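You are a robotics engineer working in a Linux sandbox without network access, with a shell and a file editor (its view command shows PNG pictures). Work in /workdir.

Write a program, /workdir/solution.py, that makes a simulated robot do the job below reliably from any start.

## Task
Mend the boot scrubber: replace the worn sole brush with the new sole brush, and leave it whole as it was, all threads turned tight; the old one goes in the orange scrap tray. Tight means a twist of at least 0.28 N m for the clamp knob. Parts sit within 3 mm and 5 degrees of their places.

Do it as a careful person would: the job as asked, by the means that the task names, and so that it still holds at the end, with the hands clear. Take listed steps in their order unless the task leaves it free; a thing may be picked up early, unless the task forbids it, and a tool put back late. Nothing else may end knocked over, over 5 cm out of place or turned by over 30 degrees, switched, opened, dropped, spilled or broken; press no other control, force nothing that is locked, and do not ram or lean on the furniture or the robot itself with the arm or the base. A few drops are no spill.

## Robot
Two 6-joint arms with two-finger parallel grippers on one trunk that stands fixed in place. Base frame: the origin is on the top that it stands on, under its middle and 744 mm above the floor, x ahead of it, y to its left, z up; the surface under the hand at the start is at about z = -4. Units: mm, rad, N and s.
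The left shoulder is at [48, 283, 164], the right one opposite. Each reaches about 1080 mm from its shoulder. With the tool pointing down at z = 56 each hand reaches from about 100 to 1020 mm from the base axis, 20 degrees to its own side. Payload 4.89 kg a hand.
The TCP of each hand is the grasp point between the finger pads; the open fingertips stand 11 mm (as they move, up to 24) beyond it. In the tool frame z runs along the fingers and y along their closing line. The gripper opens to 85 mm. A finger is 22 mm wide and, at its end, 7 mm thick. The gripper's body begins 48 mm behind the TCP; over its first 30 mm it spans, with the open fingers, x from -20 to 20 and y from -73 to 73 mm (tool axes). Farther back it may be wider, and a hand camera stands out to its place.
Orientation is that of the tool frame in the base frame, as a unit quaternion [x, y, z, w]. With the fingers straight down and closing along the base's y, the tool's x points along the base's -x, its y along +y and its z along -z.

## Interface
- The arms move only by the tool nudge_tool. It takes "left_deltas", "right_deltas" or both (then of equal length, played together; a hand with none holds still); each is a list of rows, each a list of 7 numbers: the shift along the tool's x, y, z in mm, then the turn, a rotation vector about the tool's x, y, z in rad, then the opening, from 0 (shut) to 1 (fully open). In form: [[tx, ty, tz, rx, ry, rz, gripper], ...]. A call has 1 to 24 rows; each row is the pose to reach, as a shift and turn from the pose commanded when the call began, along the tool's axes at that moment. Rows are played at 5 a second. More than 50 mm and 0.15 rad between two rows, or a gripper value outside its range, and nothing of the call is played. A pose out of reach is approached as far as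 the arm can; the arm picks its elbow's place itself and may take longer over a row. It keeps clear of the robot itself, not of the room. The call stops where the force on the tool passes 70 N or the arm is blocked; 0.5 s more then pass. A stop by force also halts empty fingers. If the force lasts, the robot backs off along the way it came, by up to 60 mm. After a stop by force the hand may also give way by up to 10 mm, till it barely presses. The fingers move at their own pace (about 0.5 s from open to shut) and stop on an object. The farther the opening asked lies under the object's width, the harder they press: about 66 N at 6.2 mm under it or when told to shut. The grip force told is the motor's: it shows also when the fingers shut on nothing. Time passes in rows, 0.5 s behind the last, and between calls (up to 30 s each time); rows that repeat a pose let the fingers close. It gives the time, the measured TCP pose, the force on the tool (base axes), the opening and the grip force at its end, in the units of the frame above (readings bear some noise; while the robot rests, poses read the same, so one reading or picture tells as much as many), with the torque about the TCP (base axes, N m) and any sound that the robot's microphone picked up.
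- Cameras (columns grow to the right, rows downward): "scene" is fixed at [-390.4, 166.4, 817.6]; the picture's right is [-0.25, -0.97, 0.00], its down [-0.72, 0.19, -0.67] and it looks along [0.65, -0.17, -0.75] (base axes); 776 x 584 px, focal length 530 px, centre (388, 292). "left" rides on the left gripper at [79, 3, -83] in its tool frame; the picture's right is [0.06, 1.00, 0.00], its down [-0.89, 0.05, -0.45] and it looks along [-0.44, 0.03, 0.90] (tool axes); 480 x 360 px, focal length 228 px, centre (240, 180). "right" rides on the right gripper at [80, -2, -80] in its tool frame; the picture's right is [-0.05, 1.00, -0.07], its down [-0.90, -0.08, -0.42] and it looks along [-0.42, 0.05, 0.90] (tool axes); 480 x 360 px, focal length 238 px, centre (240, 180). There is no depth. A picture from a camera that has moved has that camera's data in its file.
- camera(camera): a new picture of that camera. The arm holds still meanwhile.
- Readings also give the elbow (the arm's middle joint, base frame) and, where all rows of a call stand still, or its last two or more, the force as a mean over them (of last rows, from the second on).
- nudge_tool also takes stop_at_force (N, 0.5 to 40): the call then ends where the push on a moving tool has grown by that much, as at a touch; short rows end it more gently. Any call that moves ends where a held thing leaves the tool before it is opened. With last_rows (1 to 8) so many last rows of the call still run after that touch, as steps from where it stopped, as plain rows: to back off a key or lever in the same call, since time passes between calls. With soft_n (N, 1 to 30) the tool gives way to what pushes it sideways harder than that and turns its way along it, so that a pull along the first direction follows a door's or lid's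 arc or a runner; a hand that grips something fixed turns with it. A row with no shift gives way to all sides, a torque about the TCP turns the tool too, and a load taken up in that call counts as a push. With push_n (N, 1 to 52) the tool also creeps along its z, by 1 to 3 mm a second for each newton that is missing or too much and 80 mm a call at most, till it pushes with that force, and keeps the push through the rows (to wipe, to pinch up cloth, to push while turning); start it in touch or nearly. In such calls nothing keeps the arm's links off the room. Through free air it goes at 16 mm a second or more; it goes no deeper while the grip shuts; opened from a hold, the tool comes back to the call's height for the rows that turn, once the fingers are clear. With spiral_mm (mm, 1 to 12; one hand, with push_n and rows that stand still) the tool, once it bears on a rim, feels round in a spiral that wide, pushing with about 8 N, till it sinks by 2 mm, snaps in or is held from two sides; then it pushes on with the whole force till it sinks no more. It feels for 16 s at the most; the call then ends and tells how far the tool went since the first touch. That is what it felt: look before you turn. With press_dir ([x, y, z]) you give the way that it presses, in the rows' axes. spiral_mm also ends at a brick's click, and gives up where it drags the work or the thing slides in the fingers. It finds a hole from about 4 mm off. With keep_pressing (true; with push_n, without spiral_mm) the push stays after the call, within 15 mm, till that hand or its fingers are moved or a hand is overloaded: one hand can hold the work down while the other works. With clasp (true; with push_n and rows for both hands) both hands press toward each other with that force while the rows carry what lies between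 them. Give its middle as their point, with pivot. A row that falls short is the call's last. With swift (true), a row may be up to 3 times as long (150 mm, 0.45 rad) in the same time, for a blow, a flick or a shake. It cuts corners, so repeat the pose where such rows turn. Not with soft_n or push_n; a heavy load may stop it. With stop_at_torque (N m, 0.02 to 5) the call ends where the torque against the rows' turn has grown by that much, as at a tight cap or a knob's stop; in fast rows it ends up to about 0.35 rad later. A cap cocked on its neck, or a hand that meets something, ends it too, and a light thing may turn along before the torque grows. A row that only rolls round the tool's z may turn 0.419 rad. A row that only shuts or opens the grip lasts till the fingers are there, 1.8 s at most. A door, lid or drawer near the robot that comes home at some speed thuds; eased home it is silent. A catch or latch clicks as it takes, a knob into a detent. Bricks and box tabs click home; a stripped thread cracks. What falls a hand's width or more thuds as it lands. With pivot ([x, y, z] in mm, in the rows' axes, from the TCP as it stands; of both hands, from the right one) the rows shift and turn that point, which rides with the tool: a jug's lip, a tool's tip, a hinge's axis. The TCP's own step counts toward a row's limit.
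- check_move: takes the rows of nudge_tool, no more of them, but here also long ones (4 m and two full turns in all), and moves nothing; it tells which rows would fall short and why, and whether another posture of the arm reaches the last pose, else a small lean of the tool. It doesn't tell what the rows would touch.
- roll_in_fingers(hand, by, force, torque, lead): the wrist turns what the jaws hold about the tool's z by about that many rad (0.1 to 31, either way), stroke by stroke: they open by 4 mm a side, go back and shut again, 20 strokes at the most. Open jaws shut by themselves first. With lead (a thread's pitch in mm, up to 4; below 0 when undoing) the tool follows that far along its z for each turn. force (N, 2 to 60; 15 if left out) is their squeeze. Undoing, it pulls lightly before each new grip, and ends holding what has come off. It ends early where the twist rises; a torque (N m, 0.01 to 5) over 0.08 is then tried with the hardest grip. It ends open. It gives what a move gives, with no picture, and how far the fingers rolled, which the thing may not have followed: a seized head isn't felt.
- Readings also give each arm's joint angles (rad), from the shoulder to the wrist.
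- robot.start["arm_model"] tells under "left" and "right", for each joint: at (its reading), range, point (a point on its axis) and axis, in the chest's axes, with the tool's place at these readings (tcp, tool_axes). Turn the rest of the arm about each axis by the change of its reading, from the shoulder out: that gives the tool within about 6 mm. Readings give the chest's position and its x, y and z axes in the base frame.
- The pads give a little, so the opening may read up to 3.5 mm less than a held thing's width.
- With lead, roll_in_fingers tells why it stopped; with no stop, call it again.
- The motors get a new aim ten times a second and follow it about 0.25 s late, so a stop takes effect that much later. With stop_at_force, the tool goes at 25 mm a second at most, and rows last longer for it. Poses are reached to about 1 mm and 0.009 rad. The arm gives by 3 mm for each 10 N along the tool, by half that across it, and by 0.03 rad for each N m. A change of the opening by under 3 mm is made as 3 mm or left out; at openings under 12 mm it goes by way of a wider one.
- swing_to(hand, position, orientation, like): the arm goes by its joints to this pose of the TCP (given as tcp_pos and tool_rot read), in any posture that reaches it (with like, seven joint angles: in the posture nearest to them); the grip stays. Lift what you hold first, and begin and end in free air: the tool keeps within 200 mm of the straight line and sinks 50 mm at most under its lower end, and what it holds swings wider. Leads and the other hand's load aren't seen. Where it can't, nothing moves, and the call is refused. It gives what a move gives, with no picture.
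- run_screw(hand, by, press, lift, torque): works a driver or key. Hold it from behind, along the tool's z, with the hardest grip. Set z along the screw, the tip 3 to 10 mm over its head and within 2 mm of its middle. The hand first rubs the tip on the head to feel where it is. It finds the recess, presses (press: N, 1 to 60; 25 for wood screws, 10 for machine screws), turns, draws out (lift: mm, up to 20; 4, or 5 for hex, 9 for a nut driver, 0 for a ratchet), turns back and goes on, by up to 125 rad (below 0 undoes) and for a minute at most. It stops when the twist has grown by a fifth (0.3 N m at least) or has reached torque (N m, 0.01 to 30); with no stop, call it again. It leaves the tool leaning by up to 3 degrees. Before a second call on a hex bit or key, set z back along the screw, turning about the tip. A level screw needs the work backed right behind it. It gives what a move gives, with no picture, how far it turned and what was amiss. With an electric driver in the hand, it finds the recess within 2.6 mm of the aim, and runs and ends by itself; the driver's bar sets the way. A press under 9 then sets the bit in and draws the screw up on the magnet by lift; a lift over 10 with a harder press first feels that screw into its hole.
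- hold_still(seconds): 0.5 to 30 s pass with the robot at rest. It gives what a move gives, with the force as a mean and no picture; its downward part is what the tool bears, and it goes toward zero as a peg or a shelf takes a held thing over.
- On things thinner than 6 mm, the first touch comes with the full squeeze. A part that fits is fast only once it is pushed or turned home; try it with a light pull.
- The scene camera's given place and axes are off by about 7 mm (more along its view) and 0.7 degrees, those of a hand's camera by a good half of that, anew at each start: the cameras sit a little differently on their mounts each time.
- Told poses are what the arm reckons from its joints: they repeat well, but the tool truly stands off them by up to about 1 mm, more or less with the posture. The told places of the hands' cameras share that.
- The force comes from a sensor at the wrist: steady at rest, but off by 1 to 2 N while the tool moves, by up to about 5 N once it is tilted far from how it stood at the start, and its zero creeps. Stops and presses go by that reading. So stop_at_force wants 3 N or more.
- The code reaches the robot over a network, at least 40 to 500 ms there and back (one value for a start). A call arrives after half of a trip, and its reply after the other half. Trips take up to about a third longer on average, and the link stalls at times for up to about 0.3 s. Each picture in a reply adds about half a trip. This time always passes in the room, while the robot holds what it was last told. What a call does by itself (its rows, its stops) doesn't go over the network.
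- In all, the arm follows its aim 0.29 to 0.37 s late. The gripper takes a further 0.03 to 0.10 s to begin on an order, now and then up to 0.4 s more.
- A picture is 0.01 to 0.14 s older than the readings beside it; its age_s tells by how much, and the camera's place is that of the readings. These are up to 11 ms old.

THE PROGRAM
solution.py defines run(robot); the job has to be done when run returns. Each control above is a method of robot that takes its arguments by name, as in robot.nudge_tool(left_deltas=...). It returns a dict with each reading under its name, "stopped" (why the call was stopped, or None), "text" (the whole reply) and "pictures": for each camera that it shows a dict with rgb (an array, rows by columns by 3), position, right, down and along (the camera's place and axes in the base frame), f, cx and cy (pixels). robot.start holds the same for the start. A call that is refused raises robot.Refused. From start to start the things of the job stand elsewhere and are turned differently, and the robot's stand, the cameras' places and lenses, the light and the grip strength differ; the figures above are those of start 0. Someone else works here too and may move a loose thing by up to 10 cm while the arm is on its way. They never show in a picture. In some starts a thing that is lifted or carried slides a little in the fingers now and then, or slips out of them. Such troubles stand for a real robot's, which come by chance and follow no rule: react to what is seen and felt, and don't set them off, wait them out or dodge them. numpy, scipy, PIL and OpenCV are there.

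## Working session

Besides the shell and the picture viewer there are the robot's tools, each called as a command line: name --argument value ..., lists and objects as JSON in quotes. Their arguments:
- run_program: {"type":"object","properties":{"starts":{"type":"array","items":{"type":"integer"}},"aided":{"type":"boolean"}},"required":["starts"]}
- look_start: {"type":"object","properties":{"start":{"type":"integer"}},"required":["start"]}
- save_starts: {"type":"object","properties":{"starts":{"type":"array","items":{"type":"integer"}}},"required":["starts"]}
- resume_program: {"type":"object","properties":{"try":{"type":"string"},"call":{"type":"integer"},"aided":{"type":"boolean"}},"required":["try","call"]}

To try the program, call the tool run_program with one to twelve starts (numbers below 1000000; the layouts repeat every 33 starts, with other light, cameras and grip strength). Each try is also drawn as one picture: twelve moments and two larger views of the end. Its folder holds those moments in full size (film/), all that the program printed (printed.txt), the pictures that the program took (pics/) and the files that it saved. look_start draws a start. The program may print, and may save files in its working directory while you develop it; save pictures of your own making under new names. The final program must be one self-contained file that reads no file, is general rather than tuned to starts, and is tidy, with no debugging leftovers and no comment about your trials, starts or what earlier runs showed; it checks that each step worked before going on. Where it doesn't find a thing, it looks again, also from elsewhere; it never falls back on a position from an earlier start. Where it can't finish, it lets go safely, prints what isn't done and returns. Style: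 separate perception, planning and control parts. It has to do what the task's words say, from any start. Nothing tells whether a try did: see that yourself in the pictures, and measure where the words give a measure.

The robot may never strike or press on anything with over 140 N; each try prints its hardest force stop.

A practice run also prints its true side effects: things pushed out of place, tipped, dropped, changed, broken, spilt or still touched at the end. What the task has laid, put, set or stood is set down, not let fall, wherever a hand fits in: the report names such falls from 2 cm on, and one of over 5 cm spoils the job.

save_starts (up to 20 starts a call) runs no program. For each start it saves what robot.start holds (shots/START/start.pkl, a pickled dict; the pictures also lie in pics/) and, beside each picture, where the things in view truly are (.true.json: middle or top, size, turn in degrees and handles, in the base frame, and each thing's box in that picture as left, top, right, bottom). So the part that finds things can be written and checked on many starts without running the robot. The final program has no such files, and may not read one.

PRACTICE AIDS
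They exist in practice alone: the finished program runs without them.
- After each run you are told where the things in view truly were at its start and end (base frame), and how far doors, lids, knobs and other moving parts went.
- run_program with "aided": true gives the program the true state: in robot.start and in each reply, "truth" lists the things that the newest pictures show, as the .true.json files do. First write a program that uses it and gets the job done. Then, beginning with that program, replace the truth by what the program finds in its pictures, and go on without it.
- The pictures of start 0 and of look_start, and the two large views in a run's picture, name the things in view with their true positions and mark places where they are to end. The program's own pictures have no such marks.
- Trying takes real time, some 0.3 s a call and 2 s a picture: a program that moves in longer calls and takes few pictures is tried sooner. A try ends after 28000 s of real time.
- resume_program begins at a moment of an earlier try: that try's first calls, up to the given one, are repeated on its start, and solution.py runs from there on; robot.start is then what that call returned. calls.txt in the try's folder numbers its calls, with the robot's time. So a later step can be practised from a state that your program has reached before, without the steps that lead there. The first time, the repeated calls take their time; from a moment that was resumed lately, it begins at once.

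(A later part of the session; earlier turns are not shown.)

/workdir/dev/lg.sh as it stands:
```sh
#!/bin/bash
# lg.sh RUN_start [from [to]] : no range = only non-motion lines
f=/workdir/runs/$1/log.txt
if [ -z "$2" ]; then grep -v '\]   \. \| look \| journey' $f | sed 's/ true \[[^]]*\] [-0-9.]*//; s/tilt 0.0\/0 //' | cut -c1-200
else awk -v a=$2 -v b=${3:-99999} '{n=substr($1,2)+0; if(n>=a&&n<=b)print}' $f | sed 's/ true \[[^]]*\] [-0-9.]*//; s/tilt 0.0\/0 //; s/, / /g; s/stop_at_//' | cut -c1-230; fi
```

```bash
cd /workdir && dev/lg.sh 034_start23 280 400 | cut -c1-215
```

```text
[280 678s]   . l 19 [-0.   0.   1.1] rz -0.68 g 33 {'torque': 0.15} -> [167.8 58.3 133.7] F [0.5 0.6 1.0] T [-0.02 0.02 0.01] w 35.3 31.3 
[281 683s]   . l 19 [ 0.  0. -0.] rz 0.68 g 33  -> [167.8 58.3 133.4] F [0.97 0.41 0.48] T [0.0 0.06 0.0] w 36.0 16.1 
[282 688s]   . l 19 [-0.   0.   1.1] rz -0.68 g 33 {'torque': 0.15} -> [167.5 58.2 132.5] F [0.6 0.6 -0.2] T [-0.04 0.08 0.03] w 36.0 25.2 
[283 693s]   . l 19 [0. 0. 0.] rz 0.68 g 33  -> [168.6 58.3 132.8] F [2.33 0.41 0.62] T [0.09 -0.05 0.0] w 35.6 18.6 
[284 698s]   . l 19 [-0.   0.   1.1] rz -0.68 g 33 {'torque': 0.15} -> [168.3 57.9 131.8] F [2.6 -2.7 -0.1] T [-0.14 -0.1 0.01] w 35.6 18.4 
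[285 704s]   . l 19 [0. 0. 0.] rz 0.68 g 33  -> [167.3 58.6 131.6] F [0.21 -0.1 0.35] T [-0.01 0.04 0.01] w 35.3 14.9 
[286 708s]   . l 19 [-0.   0.   1.1] rz -0.68 g 33 {'torque': 0.15} -> [167.2 58.5 130.3] F [0.6 0.6 0.2] T [-0.12 0.0 0.02] w 35.3 15.2 
[287 714s]   . l 19 [0. 0. 0.] rz 0.68 g 33  -> [166.9 58.1 130.1] F [-0.84 -0.96 0.14] T [-0.15 0.18 -0.01] w 36.0 36.3 
[288 719s]   . l 19 [-0.   0.   1.1] rz -0.68 g 33 {'torque': 0.15} -> [166.9 58.5 129.2] F [0.8 -0.6 0.2] T [-0.1 0.21 -0.01] w 36.0 35.1 
[289 724s]   . l 19 [0. 0. 0.] rz 0.68 g 34  -> [166.9 58.3 129.4] F [-0.86 -1.41 0.31] T [-0.01 0.1 0.01] w 35.6 23.4 
[290 729s]   . l 19 [0.  0.  1.1] rz -0.68 g 34 {'torque': 0.15} -> [167.3 58.5 128.4] F [-0.5 0.6 0.4] T [-0.24 -0.19 0.01] w 35.6 23.3 
[291 735s]   . l 19 [ 0.  0. -0.] rz 0.68 g 34  -> [167.3 58.3 128.2] F [-0.14 0.2 0.14] T [-0.09 0.01 0.02] w 34.6 7.5 
[292 740s]   . l 19 [-0.   0.   1.1] rz -0.68 g 34 {'torque': 0.15} -> [167.3 58.6 127.0] F [0.8 0.1 0.2] T [-0.04 0.09 0.03] w 34.6 8.1 
[293 745s]   . l 19 [-0.  0.  0.] rz 0.68 g 33  -> [167.2 58.7 126.8] F [0.03 0.34 0.48] T [-0.08 -0.05 -0.02] w 35.6 31.0 
[294 747s]   . l 19 [-0.  -0.   1.1] rz -0.68 g 33 {'torque': 0.15} -> [167.0 58.8 126.6] F [1.8 -1.4 0.3] T [-0.07 -0.13 -0.24] w 35.6 30.7 stopped in row 6 (left hand): the torque grew
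[295 751s]   . l 9 [0. 0. 0.] rz -1.25 g 33  -> [166.6 58.4 126.7] F [0.68 0.62 -0.07] T [-0.22 0.71 -0.2] w 35.3 22.6 
[296 752s]   . l 1 [-0.  0.  0.] rz 0.07 g 33  -> [166.4 58.4 126.6] F [1.5 0.2 0.2] T [-0.13 0.63 0.15] w 35.3 22.7 
[297 753s]   . l 1 [-0.  0.  0.] rz 0.07 g 33  -> [166.7 58.6 126.6] F [-1.7 -2.8 -0.2] T [0.09 -0.01 0.38] w 35.3 22.7 
[298 754s]   . l 1 [-0.  0.  0.] rz 0.07 g 33  -> [166.6 58.6 126.6] F [0.7 1.4 0.7] T [-0.39 0.54 0.31] w 35.3 22.9 
[299 755s]   . l 1 [-0.  0.  0.] rz 0.07 g 33  -> [166.6 58.7 126.6] F [0.5 1.2 1.4] T [-0.27 0.46 0.4] w 35.3 22.2 
[300 756s]   . l 1 [-0.  0.  0.] rz 0.07 g 33  -> [167.0 58.8 126.6] F [-0.7 0.3 0.1] T [0.2 -0.08 0.58] w 35.3 22.2 
[301 759s]   . l 1 [ 0. -0.  0.] rz 0.07 g 33  -> [167.0 58.7 126.8] F [-0.2 0.2 0.3] T [-0.06 0.11 0.14] w 34.6 9.2 stopped in row 1 (left hand): the held thing 
[301 759s] PRINT Trying again: the left arm was stopped (stopped in row 1 (left hand): the held thing left the tool; the commanded pose is now the measured one).
[302 760s]   . l 2 [-0.  0.  0.] rz -0.00 g 43  -> [166.9 58.7 126.8] F [0.65 -0.04 -0.3] T [0.04 0.02 0.0] w 42.2 0.2 
[303 765s]   . l 21 [  -0.6    0.  -105. ] rz -0.00 g 43 {'force': 30} -> [167.0 58.6 231.7] F [0.3 -0.3 -0.7] T [0.06 0.04 -0.02] w 42.2 0.1 
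[304 767s]   . l 5 [ -0.1   0.  -25. ] rz -0.00 g 43 {'force': 30} -> [166.8 58.8 256.6] F [0.6 0.2 -0.7] T [-0.02 0.07 -0.02] w 42.2 0.0 
[304 767s]  journey left [144.3  45.  212.1] [[1] [1] [2 21 2]] 0.0s
[305 769s]   . r 1 [-1.4 -1.6 -0.4] rz 0.00 g 42  -> [354.0 -360.6 399.6] F [-0.6 0.0 0.0] T [0.0 -0.07 0.01] w 42.2 0.2 
[306 772s]   . l 10 [15.6 21.6 44.6] rz 0.99 g 85  -> [144.3 45.2 211.7] F [0.9 0.4 0.2] T [-0.04 0.11 0.01] w 85.1 0.1 
[307 772s] look left
[307 772s]  journey right [170.4  -5.  284.9] [[1] [2 95 2] [2 69 2]] 0.1s
[308 776s]   . l 12 [-359.4  176.2 -135.7] rz 1.48 g 85  -> [353.4 360.7 399.7] F [0.8 -0.2 0.4] T [0.06 0.09 0.0] w 85.1 0.1 
[309 779s]   . r 11 [-194.9  349.3  115.1] rz -0.61 g 85  -> [170.8 -5.1 284.4] F [1.0 -0.5 -1.2] T [0.1 0.12 0.04] w 85.1 0.3 
[310 779s] look right
[310 779s]  journey left [192.3  72.5 212.1] [[1] [2 69 2] [2 63 2]] 0.0s
[311 782s]   . r 11 [ 339.4 -173.  -167.7] rz 0.61 g 85  -> [353.6 -360.5 399.6] F [0.6 0.1 -0.6] T [-0.01 0.1 -0.01] w 85.1 0.1 
[312 786s]   . l 13 [-150.6 -293.7  187.9] rz 1.61 g 85  -> [192.4 72.6 212.3] F [0.7 0.2 -0.3] T [0.0 0.11 -0.01] w 85.1 0.1 
[313 786s] look left
[313 786s] identify True 3  knob err [-0.5  0.5  1.4] yaw -0.4 sup 0.82 106 3.8s
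[313 786s] PLAN knob ('left' array([ 0.   0.  28.3]) 'cost 0' 'to' array([168.6  58.3 105.2])) 0.1s
[313 786s]  journey left [164.5  61.5 177.7] [[1] [1] [2 31 2]] 0.0s
[314 794s]   . l 15 [-24.   -4.8  38.5] rz -1.72 g 85  -> [164.3 61.1 178.0] F [0.6 0.4 0.3] T [-0.03 0.07 0.0] w 85.1 0.0 
[315 794s] look left
[315 794s] track True knob err [0.3 0.  1.4] yaw 0.9 sup 0.87 32
[316 796s]   . l 1 [-0.7  0.9 27.6] rz 0.00 g 49  -> [165.2 61.5 150.2] F [0.6 0.3 1.1] T [-0.03 0.07 0.02] w 49.2 0.4 
[317 797s]   . l 1 [-0.4 -0.2 -0.2] rz -0.01 g 49  -> [165.8 60.9 150.4] F [0.3 0.6 0.3] T [-0.06 0.04 0.01] w 49.2 0.0 
[318 799s]   . l 5 [-0.   0.  22.8] rz 0.00 g 49 {'force': 7} -> [165.8 61.1 127.7] F [0.8 -0.4 0.4] T [0.07 0.11 0.01] w 49.2 0.2 
[319 804s]   . l 12 [0. 0. 0.] rz 2.84 g 25  -> [165.4 61.2 127.6] F [0.19 0.61 1.47] T [-0.35 0.63 -0.35] w 35.3 78.3 
[320 806s]   . l 5 [ 0.   0.  -3.1] rz -0.50 g 25  -> [165.6 61.4 127.6] F [-0.76 1.42 -4.79] T [-0.75 0.39 0.08] w 35.3 77.5 
[321 809s]   . l 7 [-0.  0.  3.] rz 0.50 g 31  -> [166.1 60.9 127.8] F [0.25 1.09 1.51] T [0.5 -0.33 0.02] w 35.3 50.8 
[322 813s]   . l 17 [ 0.   0.  -4.1] rz 0.68 g 31  -> [165.7 60.4 128.7] F [1.97 -4.38 -8.43] T [-0.05 -0.06 -0.02] w 35.3 51.1 
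[323 819s]   . l 19 [-0.  0.  3.] rz -0.68 g 33  -> [165.9 60.7 128.7] F [0.93 1.02 0.37] T [-0.03 0.14 -0.01] w 36.0 33.8 
[324 823s]   . l 17 [ 0.   0.  -4.1] rz 0.68 g 33  -> [165.9 60.2 129.7] F [1.33 -4.03 -8.29] T [-0.07 -0.01 -0.01] w 36.0 34.0 
[325 829s]   . l 19 [-0.  0.  3.] rz -0.68 g 34  -> [165.7 61.3 129.5] F [0.81 0.63 0.33] T [-0.08 0.06 0.0] w 35.6 23.8 
[326 833s]   . l 17 [ 0.   0.  -4.1] rz 0.68 g 34  -> [165.6 61.1 130.5] F [1.5 -0.36 -7.8] T [-0.03 0.1 0.02] w 35.6 23.6 
[327 838s]   . l 19 [-0.  0.  3.] rz -0.68 g 34  -> [166.0 60.7 130.9] F [1.5 1.85 0.31] T [-0.05 0.09 -0.02] w 34.6 6.7 
[328 843s]   . l 17 [-0.  -0.  -4.1] rz 0.68 g 34  -> [165.8 60.7 131.9] F [0.97 -1.81 -9.09] T [-0.11 0.04 0.01] w 34.6 6.9 
[329 848s]   . l 19 [ 0. -0.  3.] rz -0.68 g 33  -> [165.9 61.1 132.0] F [1.1 0.7 0.34] T [-0.01 0.12 -0.01] w 36.0 27.9 
[330 852s]   . l 17 [ 0.   0.  -4.1] rz 0.68 g 33  -> [165.6 60.8 133.2] F [1.96 -0.47 -8.99] T [-0.02 0.09 0.02] w 36.0 27.7 
[331 858s]   . l 19 [ 0. -0.  3.] rz -0.68 g 33  -> [166.1 60.9 133.5] F [0.73 0.62 0.37] T [-0.05 0.1 0.0] w 36.0 25.1 
[332 862s]   . l 17 [ 0.   0.  -4.1] rz 0.68 g 33  -> [165.7 60.4 134.3] F [0.73 -4.39 -8.37] T [-0.03 0.28 0.01] w 36.0 24.3 
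[333 868s]   . l 19 [ 0. -0.  3.] rz -0.68 g 34  -> [166.1 60.6 134.1] F [1.18 0.78 0.27] T [-0.03 0.07 0.01] w 35.3 24.1 
[334 873s]   . l 17 [ 0.   0.  -4.1] rz 0.68 g 34  -> [165.7 60.6 138.7] F [1.23 -1.38 -4.42] T [-0.1 0.06 -0.02] w 35.3 28.2 stopped in row 17 (left hand): the held thing
[334 873s] PRINT Trying again: the left arm was stopped (stopped in row 17 (left hand): the held thing left the tool; the commanded pose is now the measured one).
[335 874s]   . l 2 [-0.  0.  0.] rz -0.00 g 43  -> [165.7 60.6 138.7] F [0.57 0.58 -0.32] T [-0.07 0.04 -0.01] w 43.2 0.3 
[336 879s]   . l 21 [   0.2    0.  -105. ] rz -0.00 g 43 {'force': 30} -> [165.7 60.8 243.8] F [0.7 0.2 -0.6] T [-0.01 0.08 -0.01] w 43.2 0.5 
[337 881s]   . l 1 [ 0.  0. -5.] rz -0.00 g 43 {'force': 30} -> [165.5 60.6 248.7] F [0.7 0.5 -0.8] T [-0.05 0.08 0.0] w 43.2 0.0 
[337 881s]  journey left [141.   47.8 212.1] [[1] [1] [2 25 2]] 0.0s
[338 882s]   . r 1 [-0.  -0.2 -0.4] rz 0.00 g 85  -> [353.7 -360.3 399.5] F [0.5 -0.2 -0.5] T [0.02 0.08 0.0] w 85.1 0.1 
[339 885s]   . l 12 [ 4.4 27.7 36.7] rz 1.38 g 85  -> [141.1 48.0 212.0] F [1.1 0.2 0.5] T [0.0 0.15 0.02] w 85.1 0.1 
[340 885s] look left
[340 885s]  journey right [167.2  -2.3 284.9] [[1] [2 97 2] [2 69 2]] 0.1s
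[341 889s]   . l 12 [-360.9  172.2 -135.4] rz 1.48 g 85  -> [353.4 359.7 400.1] F [1.0 0.0 0.0] T [0.04 0.12 0.0] w 85.1 0.0 
[342 892s]   . r 11 [-195.4  353.6  115.1] rz -0.61 g 85  -> [166.7 -2.3 284.9] F [0.7 -0.7 -0.6] T [0.13 0.11 0.02] w 85.1 0.0 
[343 892s] look right
[343 892s]  journey left [164.3  27.3 211.1] [[1] [2 69 2] [2 79 2]] 0.1s
[344 896s]   . r 11 [ 342.2 -176.2 -168.2] rz 0.61 g 85  -> [353.1 -360.0 399.8] F [0.2 -0.2 -0.6] T [0.02 0.04 0.0] w 85.1 0.1 
[345 899s]   . l 11 [-172.8 -342.   188.9] rz 0.61 g 85  -> [163.5 27.7 210.8] F [1.3 0.2 -0.5] T [0.01 0.18 0.03] w 85.1 0.2 
[346 899s] look left
[346 899s] identify True 3 seated knob err [-0.9  0.5  0.5] yaw -0.9 sup 0.84 107 5.0s
[346 899s] PLAN knob ('left' array([ 0.   0.  28.3]) 'cost 0' 'to' array([168.6  58.3 105.2])) 0.2s
[346 899s]  journey left [165.1  61.5 184.8] [[1] [1] [2 31 2]] 0.0s
[347 908s]   . l 10 [28.4 -0.3 32.5] rz -1.14 g 85  -> [165.0 61.5 184.2] F [1.0 0.0 0.2] T [0.01 0.12 0.01] w 85.1 0.1 
[348 908s] look left
[348 908s]  assembly None base err [0.2 0.3 0.3] yaw 0.4 len 265.9 sup 0.86 60
[348 908s] track True knob err [-3.7  2.3  6.6] yaw 7.8 sup 0.87 31
[349 912s]   . l 1 [ 3.2  0.5 20.5] rz -0.00 g 49  -> [162.3 63.4 164.6] F [1.2 0.6 -0.2] T [-0.08 0.16 0.02] w 49.2 0.1 
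[350 913s]   . l 1 [-0.  -0.1  0.9] rz -0.00 g 49  -> [162.2 63.6 163.5] F [0.3 0.3 0.2] T [-0.03 0.04 0.01] w 49.2 0.0 
[351 914s]   . l 1 [-0.2 -0.2 -0.2] rz 0.01 g 49  -> [162.2 63.6 163.5] F [0.6 0.9 0.1] T [-0.12 0.07 0.01] w 49.2 0.1 
[352 916s]   . l 5 [ 0.   0.  22.8] rz 0.00 g 49 {'force': 7} -> [162.6 63.4 140.4] F [0.7 0.2 0.3] T [-0.02 0.08 0.01] w 49.2 0.1 
[353 920s]   . l 13 [0. 0. 0.] rz -3.01 g 25  -> [162.6 63.3 140.6] F [1.15 0.57 0.79] T [-0.05 0.06 -0.01] w 35.6 83.7 
[354 922s]   . l 5 [-0.   0.  -3.1] rz -0.50 g 25  -> [162.3 62.3 140.8] F [0.39 -4.57 -7.81] T [-0.12 0.0 -0.04] w 35.6 83.3 
[355 926s]   . l 7 [0. 0. 3.] rz 0.50 g 31  -> [163.2 63.2 141.5] F [3.1 1.07 0.26] T [-0.02 0.06 0.0] w 35.6 60.1 
[356 930s]   . l 17 [ 0.   0.  -4.1] rz 0.68 g 31  -> [160.5 64.2 142.7] F [-3.04 2.49 -3.22] T [-0.04 0.2 -0.02] w 35.6 59.9 
[357 935s]   . l 19 [-0.  0.  3.] rz -0.68 g 33  -> [161.9 62.6 142.0] F [-0.45 -1.33 0.07] T [-0.08 0.12 0.0] w 36.0 35.7 
[358 940s]   . l 17 [ 0.   0.  -4.1] rz 0.68 g 33  -> [162.1 63.4 146.1] F [0.53 0.09 -0.77] T [-0.07 0.1 0.0] w 36.0 35.8 
[359 941s]   . l 2 [-0.  0. -4.] rz -0.00 g 33 {'force': 4} -> [162.2 63.2 149.7] F [0.8 0.3 -0.7] T [-0.04 0.11 0.0] w 36.0 36.2 
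[360 942s]   . l 2 [-0.  0.  0.] rz -0.00 g 0  -> [162.2 63.2 149.6] F [0.87 0.34 -0.78] T [-0.04 0.08 0.0] w 36.0 91.1 
[361 944s]   . l 3 [ -0.    0.  -14.1] rz -0.00 g 0 {'force': 25.5} -> [162.3 63.1 164.1] F [0.7 0.4 -0.6] T [-0.04 0.08 0.01] w 36.0 90.4 
[362 945s]   . l 2 [ -0.    0.  -35.9] rz -0.00 g 0  -> [162.1 63.2 200.1] F [0.1 0.7 -0.6] T [-0.09 0.0 -0.01] w 36.0 91.2 
[363 945s] look left
[363 945s] held knob err [-0.9  0.3  6.8] yaw 4.2 tilt 0.2/1  SLID [-0.   0.   5.4] knob err [-0.8  0.3  1.4] yaw 4.2 tilt 0.2/1 sup 0.94 25
[364 947s]   . l 2 [-0.   0.  -5.4] rz -0.00 g 0 {'force': 25.5} -> [162.3 63.3 205.7] F [1.0 0.6 -1.0] T [-0.09 0.13 -0.01] w 36.0 90.7 
[364 947s]  journey left [165.9  60.8 189. ] [[1] [1] [2 29 2]] 0.0s
[365 952s]   . l 21 [ 2.7 -2.  12.5] rz 2.23 g 0  -> [164.6 61.2 192.9] F [0.8 0.2 -0.2] T [-0.02 0.1 0.01] w 36.0 89.8 
[366 955s]   . l 7 [-1.  -0.2  4.2] rz 0.74 g 0  -> [165.2 60.6 188.5] F [1.0 0.1 -0.4] T [-0.01 0.13 0.01] w 36.0 90.2 
[367 955s] look left
[367 955s] held knob err [-0.8 -0.4  1.8] yaw 4.5 tilt 0.1/1 
[367 955s]  assembly None base err [-0.3  0.4  0.3] yaw -0.1 len 265.9 sup 0.87 51
[367 955s] track True base err [-0.3  0.4  0.3] yaw -0.1 sup 0.87 51
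[368 958s]   . l 1 [ 2.9 -1.4 29.4] rz -0.01 g 0  -> [162.7 62.4 159.8] F [0.7 0.7 0.5] T [-0.08 0.09 0.02] w 36.0 91.2 
[369 959s]   . l 1 [ 0.1 -0.   0.7] rz -0.01 g 0  -> [163.2 63.2 159.0] F [0.6 0.0 -0.3] T [-0.01 0.06 0.01] w 36.0 91.2 
[370 960s]   . l 1 [-0.3 -0.8 -0.1] rz 0.00 g 0  -> [162.7 62.4 158.6] F [0.8 -0.1 -0.3] T [0.04 0.1 0.02] w 36.0 90.8 
[371 963s]   . l 8 [-0.  0. 15.] rz -0.00 g 0 {'force': 5.5} -> [162.6 62.3 143.2] F [0.3 0.7 0.3] T [-0.08 0.06 0.02] w 36.0 90.7 
[372 964s]   . l 7 [ 0.   0.  13.1] rz 0.00 g 0 {'force': 5.5} -> [162.2 62.5 142.1] F [0.9 1.0 0.7] T [-0.09 0.2 0.02] w 36.0 90.4 stopped in row 3 (left hand): the force on th
[373 969s]   . l 13 [0.  0.  5.4] rz -2.96 g 31  -> [162.4 61.8 136.7] F [0.64 0.54 0.42] T [-0.06 0.12 0.01] w 35.6 59.6 
[374 973s]   . l 19 [ 0.  -0.   1.1] rz -0.68 g 31 {'torque': 0.15} -> [163.1 62.0 135.8] F [0.6 -0.1 -0.1] T [-0.07 0.1 0.04] w 35.6 59.4 
[375 979s]   . l 19 [-0.  0.  0.] rz 0.68 g 33  -> [162.8 62.1 135.5] F [0.51 0.3 0.32] T [-0.02 0.11 0.03] w 34.6 16.6 
[376 984s]   . l 19 [0.  0.  1.1] rz -0.68 g 33 {'torque': 0.15} -> [162.7 62.5 134.4] F [0.9 0.1 0.0] T [-0.04 0.12 0.04] w 34.6 16.5 
[377 989s]   . l 19 [ 0. -0.  0.] rz 0.68 g 32  -> [162.5 62.6 134.5] F [0.75 0.7 0.21] T [-0.1 0.09 0.02] w 35.6 34.5 
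[378 994s]   . l 19 [-0.   0.   1.1] rz -0.68 g 32 {'torque': 0.15} -> [162.4 62.5 133.6] F [1.1 1.2 0.2] T [-0.14 0.14 0.03] w 35.6 35.2 
[379 1000s]   . l 19 [0. 0. 0.] rz 0.68 g 33  -> [162.6 62.0 133.5] F [1.03 0.67 0.02] T [-0.14 0.08 0.02] w 36.0 23.4 
[380 1004s]   . l 19 [-0.   0.   1.1] rz -0.68 g 33 {'torque': 0.15} -> [163.0 62.2 132.4] F [0.2 0.2 -0.1] T [-0.03 0.07 0.04] w 36.0 23.6 
[381 1010s]   . l 19 [ 0. -0.  0.] rz 0.68 g 34  -> [162.8 62.1 132.3] F [0.52 0.27 0.47] T [-0.04 0.09 0.01] w 35.3 23.1 
[382 1015s]   . l 19 [0.  0.  1.1] rz -0.68 g 34 {'torque': 0.15} -> [163.0 62.4 131.1] F [1.1 0.4 -0.4] T [-0.06 0.19 0.03] w 35.3 23.5 
[383 1021s]   . l 19 [-0.  0. -0.] rz 0.68 g 34  -> [162.8 62.2 131.1] F [0.46 0.23 0.1] T [-0.01 0.12 0.01] w 35.6 23.2 
[384 1026s]   . l 19 [ 0.  -0.   1.1] rz -0.68 g 34 {'torque': 0.15} -> [163.1 62.6 130.3] F [0.7 0.6 0.2] T [-0.16 0.02 0.03] w 35.6 23.4 
[385 1031s]   . l 19 [-0.  0.  0.] rz 0.68 g 34  -> [162.9 62.1 130.0] F [0.93 0.51 0.05] T [-0.01 0.15 0.04] w 36.0 15.4 
[386 1036s]   . l 19 [0.  0.  1.1] rz -0.68 g 34 {'torque': 0.15} -> [162.8 62.3 129.0] F [2.8 3.9 -0.2] T [-0.15 0.11 0.03] w 36.0 15.7 
[387 1042s]   . l 19 [-0.  0.  0.] rz 0.68 g 33  -> [162.6 61.9 128.9] F [0.35 0.15 -0.07] T [-0.02 0.13 0.02] w 35.6 13.9 
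[388 1046s]   . l 19 [-0.   0.   1.1] rz -0.68 g 33 {'torque': 0.15} -> [163.3 62.2 127.9] F [2.7 4.2 0.3] T [-0.13 0.15 0.02] w 35.6 14.5 
[389 1052s]   . l 19 [0. 0. 0.] rz 0.68 g 33  -> [162.7 62.6 127.8] F [1.33 -0.14 0.28] T [-0.03 0.1 0.03] w 35.3 17.2 
[390 1054s]   . l 19 [-0.   0.   1.1] rz -0.68 g 33 {'torque': 0.15} -> [162.3 62.7 127.6] F [0.1 2.4 0.5] T [-0.35 0.06 -0.3] w 34.6 24.8 stopped in row 6 (left hand): the torque grew
[391 1058s]   . l 9 [ 0. -0.  0.] rz -1.27 g 33  -> [162.7 62.7 127.6] F [0.95 0.44 0.38] T [-0.46 1.04 -0.15] w 36.0 40.4 
[392 1059s]   . l 1 [ 0. -0.  0.] rz 0.07 g 33  -> [162.8 62.8 127.4] F [2.5 1.8 1.0] T [-0.32 0.68 0.36] w 36.0 40.8 
[393 1060s]   . l 1 [0. 0. 0.] rz 0.07 g 33  -> [162.9 62.9 127.3] F [3.1 2.2 0.2] T [-0.31 0.86 0.31] w 36.0 40.3 
[394 1061s]   . l 1 [0. 0. 0.] rz 0.07 g 33  -> [162.9 63.0 127.1] F [1.0 2.8 0.0] T [0.18 -0.9 0.54] w 36.0 40.3 
[395 1062s]   . l 1 [0. 0. 0.] rz 0.07 g 33  -> [163.2 63.2 127.0] F [-0.1 1.3 0.1] T [0.23 -0.32 0.37] w 36.0 39.7 
[396 1064s]   . l 1 [0. 0. 0.] rz 0.07 g 33  -> [162.9 63.1 126.9] F [4.0 4.1 0.1] T [-0.1 0.87 0.3] w 36.0 29.3 
[397 1065s]   . l 1 [0. 0. 0.] rz 0.07 g 33  -> [162.9 62.9 126.8] F [0.5 0.1 -0.1] T [0.03 -0.11 0.78] w 36.0 29.0 
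[398 1066s]   . l 1 [0. 0. 0.] rz 0.07 g 33  -> [162.3 62.0 126.7] F [3.3 1.3 0.1] T [-0.11 0.97 0.13] w 36.0 28.5 
[399 1067s]   . l 1 [-0.  0.  0.] rz 0.07 g 33  -> [162.8 62.3 126.5] F [3.3 -1.0 -0.2] T [-0.21 -0.31 0.8] w 35.6 28.0 
[400 1069s]   . l 2 [-0. -0.  0.] rz -0.00 g 43  -> [162.6 62.5 126.5] F [1.22 0.62 -0.77] T [-0.1 0.2 0.0] w 42.9 0.3 
```

```bash
cd /workdir && cat src/c_tracking.py src/c_search.py
```

```text
class Scene:
    """What stands where: the table, the things on it, and those of them that make up the scrubber."""

    def __init__(self, views, needs_leaflet=True):
        for lens in {view.lens for view in views}:
            lens.learn_table([view for view in views if view.lens is lens])
        self.ground = Ground(views, TABLE_HEIGHT)
        self.things, self.assembly = [Thing("mast", np.eye(4))], []
        leaflet, scrubber = Thing("leaflet", np.eye(4)), Thing("scrubber", np.eye(4))
        for thing in (leaflet, scrubber):
            if not self.discover(views, thing) and (thing is scrubber or needs_leaflet):
                raise Trouble(f"the {thing.kind} was not found")
        refine(views, [Freedom([scrubber], scrubber.frame, (20, 20, 8), (0, 0, 0.2), 0.05)], self.things,
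               (14, 10, 6, 4, 3), calibrate=True)
        self.things.remove(scrubber)
        self.base = replace(scrubber, kind="base")
        self.assembly = [self.base] + [Thing(kind, np.eye(4), scrubber.scale, seat) for kind, seat in SEATS]
        for part in self.assembly[1:]:
            part.frame = self.seat_of(part)
        self.things += self.assembly
        self.ground.points[..., 2] = self.ground.height = self.base.frame[2, 3]

    def seat_of(self, part):
        return self.base.frame @ pose(part.seat[:3, 3] * self.base.scale, part.seat[:3, :3])

    def besides(self, thing):
        return [other for other in self.things if other is not thing]

    def remove(self, thing):
        self.things = self.besides(thing)
        self.assembly = [part for part in self.assembly if part is not thing]

    @contextmanager
    def without(self, things):
        """The scene as it would be with these things gone."""
        kept, self.things = self.things, [thing for thing in self.things if thing not in things]
        yield
        self.things = kept

    def parts_of(self, host):
        return self.assembly if host is self.base else [host]

    def add(self, thing, frame, mounted=False):
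        self.remove(thing)
        thing.frame = frame
        self.things.append(thing)
        if mounted:
            self.assembly.append(thing)

    def adopt(self, thing, fits):
        """Move a thing to the best of the fits, if that is good enough."""
        evidence, best = max(fits, key=lambda fit: fit[0], default=(0, None))
        if evidence > 0:
            thing.scale, thing.stretch = best.scale, best.stretch
            self.add(thing, best.like(thing.frame), self.is_seated(best))
        return evidence > 0

    def is_seated(self, part):
        if part.seat is None:
            return False
        seat = self.seat_of(part)
        (x, y, z), spin = step_between(seat, part.like(seat))
        if part.kind == "knob":
            return np.hypot(x, y) < 5 and z < THREAD_LENGTH + 6 and tilt_of(part.frame) < 0.3
        return np.linalg.norm((x, y, z)) < 6 and np.linalg.norm(spin) < 0.09

    def holds(self, host, part):
        """Whether a part lies as it should in the tray or on the base; a knob does so only once it is tightened."""
        if host is self.base:
            return part in self.assembly and part.kind != "knob"
        inner, outer = (np.abs(apply(inverse(host.frame), thing.points(1e3))) for thing in (part, host))
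        return bool((inner.max(0) < outer.max(0))[:2].all() and inner[:, 2].min() < 10)

    def hints(self, views, thing):
        looks = LOOKS[thing.kind]
        return self.ground.spots_coloured(views, looks.colours, looks.height, looks.width, self.besides(thing))

    def discover(self, views, thing):
        """Look all over the table for a thing that stands upright."""
        looks, others, fits = LOOKS[thing.kind], self.besides(thing), []
        for spot, size in itertools.product(self.hints(views, thing), {1 - looks.size, 1 + looks.size}):
            yaws, laid = looks.yaws, replace(thing, scale=thing.scale * size).laid(spot, np.eye(3))
            if thing.kind in ("leaflet", "scrubber"):
                yaws = yaws[np.sin(yaws - np.arctan2(spot[1], spot[0])) < 0]
            guess = sweep(views, laid, others, looks.radius, looks.step, yaws)
            if self.ground.top[self.ground.cells(guess.points(40))].mean() > 0.4:
                fits.append(fitted(views, guess, others))
        return self.adopt(thing, fits)

    def identify(self, views, thing, foot):
        """Look about a point of the table for a thing, however it may have come to rest."""
        looks, fits = LOOKS[thing.kind], []
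        others = [other for other in self.besides(thing) if other.gaps(np.append(foot, 250)[None]) < 0]

        def weigh(likelihood, evidence, fit):
            if evidence > 0 and fit.bottom > foot[2] - 5:
                likelihood -= 0.025 * tilt_of(fit.frame)
                fits.append((likelihood * coverage(views, fit, others) * support(views, fit, others)[0], fit))

        if thing.seat is not None:
            knob = thing.kind == "knob"
            seated = sweep(views, thing.at(self.seat_of(thing)), others, 0, 1, looks.yaws if knob else [0])
            weigh(1.03, *fitted(views, seated, others, -4, (6, 4, 2, 2), rise=5 * knob))
        for lump, tip in itertools.product(lumps(views, looks, foot, others), (0 * Z, *looks.tips)):
            laid = thing.laid(np.append(lump[:2], foot[2]), turn(yaw_of(thing.frame) * Z) @ turn(tip))
            height = (lump - laid.middle)[2]
            for rise in (0, height)[:1 + (height > 8)]:
                guess = sweep(views, laid.at(shifted(laid.frame, rise * Z)), [], looks.radius, looks.step, looks.yaws)
                weigh(0.96, *fitted(views, guess, others, 6, (14, 10, 7, 5, 3, 2), rise=20, tilt=0.3))
                if not rise and not tip.any():
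                    weigh(1.0, *fitted(views, guess, others))
        return self.adopt(thing, fits)

    def track(self, views, thing, held=()):
        """Look for a thing where it was last seen, and round about."""
        looks, others = LOOKS.get(thing.kind), self.besides(thing) + list(held)
        if thing in self.assembly:
            self.track_assembly(views, held)
        else:
            moved = sweep(views, thing, others, 110, looks.step, looks.yaws)
            self.adopt(thing, [fitted(views, thing, others, 0, (3, 2, 2)), fitted(views, thing, others, 3),
                               fitted(views, moved, others, 10)])
        return support(views, thing, others)[0] > 0.4

    def set_assembly(self, frames):
        for part, frame in zip(self.assembly, frames):
            part.frame = frame

    def refit_assembly(self, views, held=(), reaches=(8, 5, 3, 2, 2), calibrate=False):
        """Refit the base with the parts on it, each of which has some play."""
        size, rise = (0.02, 5) if calibrate else (0, 0)
        freedoms = [Freedom(self.assembly, self.base.frame, (reaches[0] / 2, reaches[0] / 2, rise), (0, 0, reaches[0] / 400), size)]
        for part in self.assembly[1:]:
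            if part.kind == "knob":
                part.frame = sweep(views, part, self.besides(part), 0, 1, LOOKS["knob"].yaws).frame
            freedoms.append(Freedom([part], part.frame, *PLAY[part.kind]))
        refine(views, freedoms, self.things + list(held), reaches, calibrate)
        self.ground.points[..., 2] = self.ground.height = self.base.frame[2, 3]

    def track_assembly(self, views, held=()):
        """Refit the scrubber close by, or farther off where the views speak clearly for that."""
        best = known = [part.frame for part in self.assembly]
        moved = sweep(views, self.base, self.besides(self.base) + list(held), 110, 6, np.arange(-3, 4) / 10)
        most, near, far = 0, np.eye(4), moved.frame @ inverse(self.base.frame)
        for motion, reaches, doubt in ((near, (3, 2, 2), 0), (near, (8, 5, 3, 2, 2), 12), (near, (20, 14, 8, 5, 3, 2), 20),
                                       (far, (14, 8, 5, 3, 2), 30)):
            self.set_assembly([motion @ frame for frame in known])
            self.refit_assembly(views, held, reaches)
            evidence = sum(max(merit(views, part, self.besides(part) + list(held)), 0) for part in self.assembly) - doubt
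            if evidence > most:
                most, best = evidence, [part.frame for part in self.assembly]
        self.set_assembly(best)

    def track_held(self, view, thing):
        """Refit a thing that may have slid or turned between the pads; a small change is not believed."""
        knob = thing.kind == "knob"
        guess = sweep([view], thing, self.things, 0, 1, LOOKS["knob"].yaws if knob else [0])
        play = ((0, 0, 5), (0, 0, 0.2)) if knob else ((3, 0.5, 4), (0.01, 0.05, 0.01))
        refine([view], [Freedom([guess], view.tool, *play)], self.things, (12, 8, 5, 3, 2))
        change = np.linalg.norm(guess.middle - thing.middle) + 60 * np.linalg.norm(guess.frame[:3, 2] - thing.frame[:3, 2])
        if change < 4.5 or merit([view], guess, self.things) < 0:
            return thing
        return thing.at(shifted(thing.frame, guess.middle - thing.middle)) if knob else guess

    def hiding_places(self, views):
        """The middles of the largest parts of the table that none of the views shows."""
        ground = self.ground
        hidden = ground.top & ~ground.footprints(self.things)
        solids = [solid for thing in self.things for solid in thing.solids()]
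        for view in views:
            hidden[hidden] = ~view.sees(ground.points[hidden] + 10 * Z, solids)
        room = ground.room(hidden)
        peaks = (room == ndimage.maximum_filter(room, 31)) & (room > 12)
        return ground.points[peaks][np.argsort(-room[peaks])]


def sweep(views, thing, others, radius, step, yaws):
    """The best match among the thing's poses within the radius and at these turns."""
    steps = np.arange(-(radius // step), radius // step + 1) * step
    shifts = grid(steps, steps, 0).reshape(-1, 1, 3)
    best = (-np.inf, thing)
    for yaw in yaws:
        guess, scores = thing.turned(yaw), np.zeros(len(shifts))
        for view in views:
            outline = Outline(view, guess, others, spacing=7)
            gap = max(2.0, 0.9 * step * view.focal / np.linalg.norm(guess.frame[:3, 3] - view.eye))
            contrast, seen = outline.contrast(view.project(outline.points + shifts), gap)
            scores += (contrast - 0.15 * seen).sum(1)
        scores = ndimage.gaussian_filter(scores.reshape(len(steps), -1), 0.6, mode="nearest").ravel()
        if scores.max() > best[0]:
            best = (scores.max(), guess.at(shifted(guess.frame, shifts[scores.argmax(), 0])))
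    return best[1]


def fitted(views, thing, others, doubt=0, reaches=(10, 7, 5, 3, 2), rise=0, tilt=0):
    """A refitted copy of a thing, after its merit less the doubt.  It keeps its height and tilt unless these are left free."""
    guess, looks = replace(thing), LOOKS[thing.kind]
    pivot = flat_pose(*guess.middle[:2], guess.frame[2, 3], yaw_of(guess.frame))
    refine(views, [Freedom([guess], pivot, (20, 20, rise), (tilt, tilt, 0.2), looks.size, looks.stretch)], others, reaches)
    return merit(views, guess, others) - doubt, guess


def peaks_of(heat, points, count):
    peaks = (heat == ndimage.maximum_filter(heat, 7)) & (heat > max(0.01, 0.25 * heat.max()))
    return points[peaks][np.argsort(-heat[peaks])][:count]


def lumps(views, looks, foot, others):
    """Points over the surroundings of a foot point where all views show a colour that no known thing accounts for."""
    steps = np.arange(-160, 161, 8)
    points = foot + np.stack([grid(steps, steps, z) for z in np.arange(8, 150, 8)], 2)
    colours = [COLOUR_INDEX[colour] for colour in looks.colours]
    solids = [solid for other in others for solid in other.solids()]
    akin = [replace(solid, half=solid.half + 4) for other in others for solid in other.solids()
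            if other.kind in ("mast", "leaflet") or KINSHIP[COLOUR_INDEX[solid.colour], colours].any()]
    logs = np.zeros(points.shape[:-1])
    for view in views:
        telling = view.sees(points, solids) & (cast(akin, view.eye, unit(points - view.eye))[1] < 0)
        logs += np.log(np.where(telling, view.read(view.shares[colours].max(0), view.project(points)), 0.15) + 0.01)
    return peaks_of(ndimage.gaussian_filter(np.exp(logs / len(views)) - 0.15, looks.width / 12, mode="nearest"), points, 2)


class Ground:
    """A map of the table: where it is bare, and how far it reaches."""
    CELL = 5.0

    def __init__(self, views, height):
        self.height = height
        self.points = grid(np.arange(-350, 1000, self.CELL), np.arange(-950, 950, self.CELL), height)
        plain = np.zeros(self.points.shape[:2], bool)
        for view in views:
            table = (view.shares[COLOUR_INDEX["table"]] > 0.7) & (view.blurred.min(-1) < 248) & view.clear
            plain |= view.read(ndimage.binary_erosion(table), view.project(self.points))
        patches, count = ndimage.label(ndimage.binary_opening(plain, iterations=2))
        ahead = (np.abs(self.points[..., 0] - 300) < 200) & (np.abs(self.points[..., 1]) < 350)
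        self.bare = np.isin(patches, np.flatnonzero(np.bincount(patches[ahead], minlength=count + 1)[1:] > 100) + 1)
        self.fit_top()

    def fit_top(self):
        """Fit a rectangle round the bare parts; a wall is taken to stand at its far side."""
        if not self.bare.any():
            raise Trouble("the table was not found")
        hull = cv2.convexHull(np.float32(self.points[self.bare][:, :2]))[:, 0]
        sides = hull - np.roll(hull, 1, 0)
        yaws = np.radians(np.arange(-45, 45, 0.5))
        askew = wrapped(np.arctan2(sides[:, 1], sides[:, 0]) - yaws[:, None], np.pi / 2)
        axes = turn(Z * yaws[(np.exp(-(askew / 0.04) ** 2) @ np.linalg.norm(sides, axis=1)).argmax()])[:, :2]
        square = self.points @ axes
        low, high = square[self.bare].min(0), square[self.bare].max(0)
        self.top = ((square >= low) & (square <= high)).all(-1)
        self.backward, self.wall = axes[:, 0], high[0]

    def cells(self, points):
        cells = np.rint((points[..., :2] - self.points[0, 0, :2]) / self.CELL).astype(np.int32)
        return tuple(np.moveaxis(np.clip(cells, 0, np.int32(self.bare.shape) - 1), -1, 0))

    def footprints(self, things):
        covered = np.zeros(self.bare.shape, np.uint8)
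        for solid in (solid for thing in things for solid in thing.solids()):
            cv2.fillConvexPoly(covered, cv2.convexHull(np.column_stack(self.cells(solid.lattice(1e3))[::-1])), 1)
        return covered > 0

    def room(self, free):
        return ndimage.distance_transform_edt(free) * self.CELL

    def spots_coloured(self, views, colours, height, width, others):
        """Places on the table, best first, over which these colours show and no known thing explains them."""
        points = self.points[::2, ::2] + height * Z
        solids = [replace(solid, half=solid.half + 4) for other in others for solid in other.solids()]
        inside = ndimage.binary_dilation(self.top[::2, ::2], iterations=6)
        shares, count = np.zeros((len(colours), *inside.shape)), np.full(inside.shape, 0.3)
        for view in views:
            valid = inside & view.sees(points)
            valid[valid] = cast(solids, view.eye, unit(points[valid] - view.eye))[1] < 0
            shares += [valid * view.read(view.shares, view.project(points), COLOUR_INDEX[colour]) for colour in colours]
            count += valid
        heat = ndimage.gaussian_filter(shares / count, (0, *[width / (2 * self.CELL)] * 2)).prod(0) ** (1 / len(colours))
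        return peaks_of(heat, points - height * Z, 3)


@dataclass
class Looks:
    """How to tell a kind of thing from afar, how far its size is in doubt, and how it may have tipped over."""
    colours: tuple
    height: float
    width: float
    radius: float
    period: float
    turns: int
    size: float = 0.0
    stretch: float = 0.0
    tips: tuple = ()

    @property
    def yaws(self):
        return (np.arange(self.turns) / self.turns - 0.5) * self.period

    @property
    def step(self):
        return 2 + self.width / 7


LOOKS = {
    "leaflet": Looks(("steel", "steel", "green"), 130, 70, 220, 2 * np.pi, 48, 0.05),
    "scrubber": Looks(("black", "steel", "wood"), 60, 50, 110, 2 * np.pi, 36, 0.05),
    "tray": Looks(("orange",), 20, 40, 90, np.pi, 18, 0.04, 0.05),
    "new brush": Looks(("red",), 25, 25, 70, np.pi, 18, tips=(1.7 * X, -1.7 * X, np.pi * X, 0.3 * Y, -0.3 * Y)),
    "worn brush": Looks(("black", "worn"), 20, 25, 70, np.pi, 18, tips=(1.7 * X, -1.7 * X, np.pi * X, 0.3 * Y, -0.3 * Y)),
    "frame": Looks(("steel",), 3, 40, 110, np.pi, 18, tips=(0.4 * X, -0.4 * X, 0.3 * Y, -0.3 * Y)),
    "side brush": Looks(("wood",), 40, 25, 45, 2 * np.pi, 30, tips=(0.7 * Y, *(np.pi / 2 * np.array([X, -X, Y, -Y, 2 * Y])))),
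    "knob": Looks(("grey",), 18, 12, 25, np.pi / 3, 4, tips=(np.pi * X, *(turn(k * np.pi / 3 * Z) @ X * np.pi / 2 for k in range(6)))),
}

# How far a part can be shifted and turned from its seat while it is on the base.
PLAY = {
    "worn brush": ((0.5, 0.5, 0), (0, 0, 0.005)),
    "new brush": ((0.5, 0.5, 0), (0, 0, 0.005)),
    "frame": ((1, 1, 0), (0, 0, 0.01)),
    "side brush": ((1, 1, 0), (0, 0, 0.05)),
    "knob": ((0.3, 0.3, 2), (0, 0, 0.3)),
}
TABLE_HEIGHT = -4.0
```

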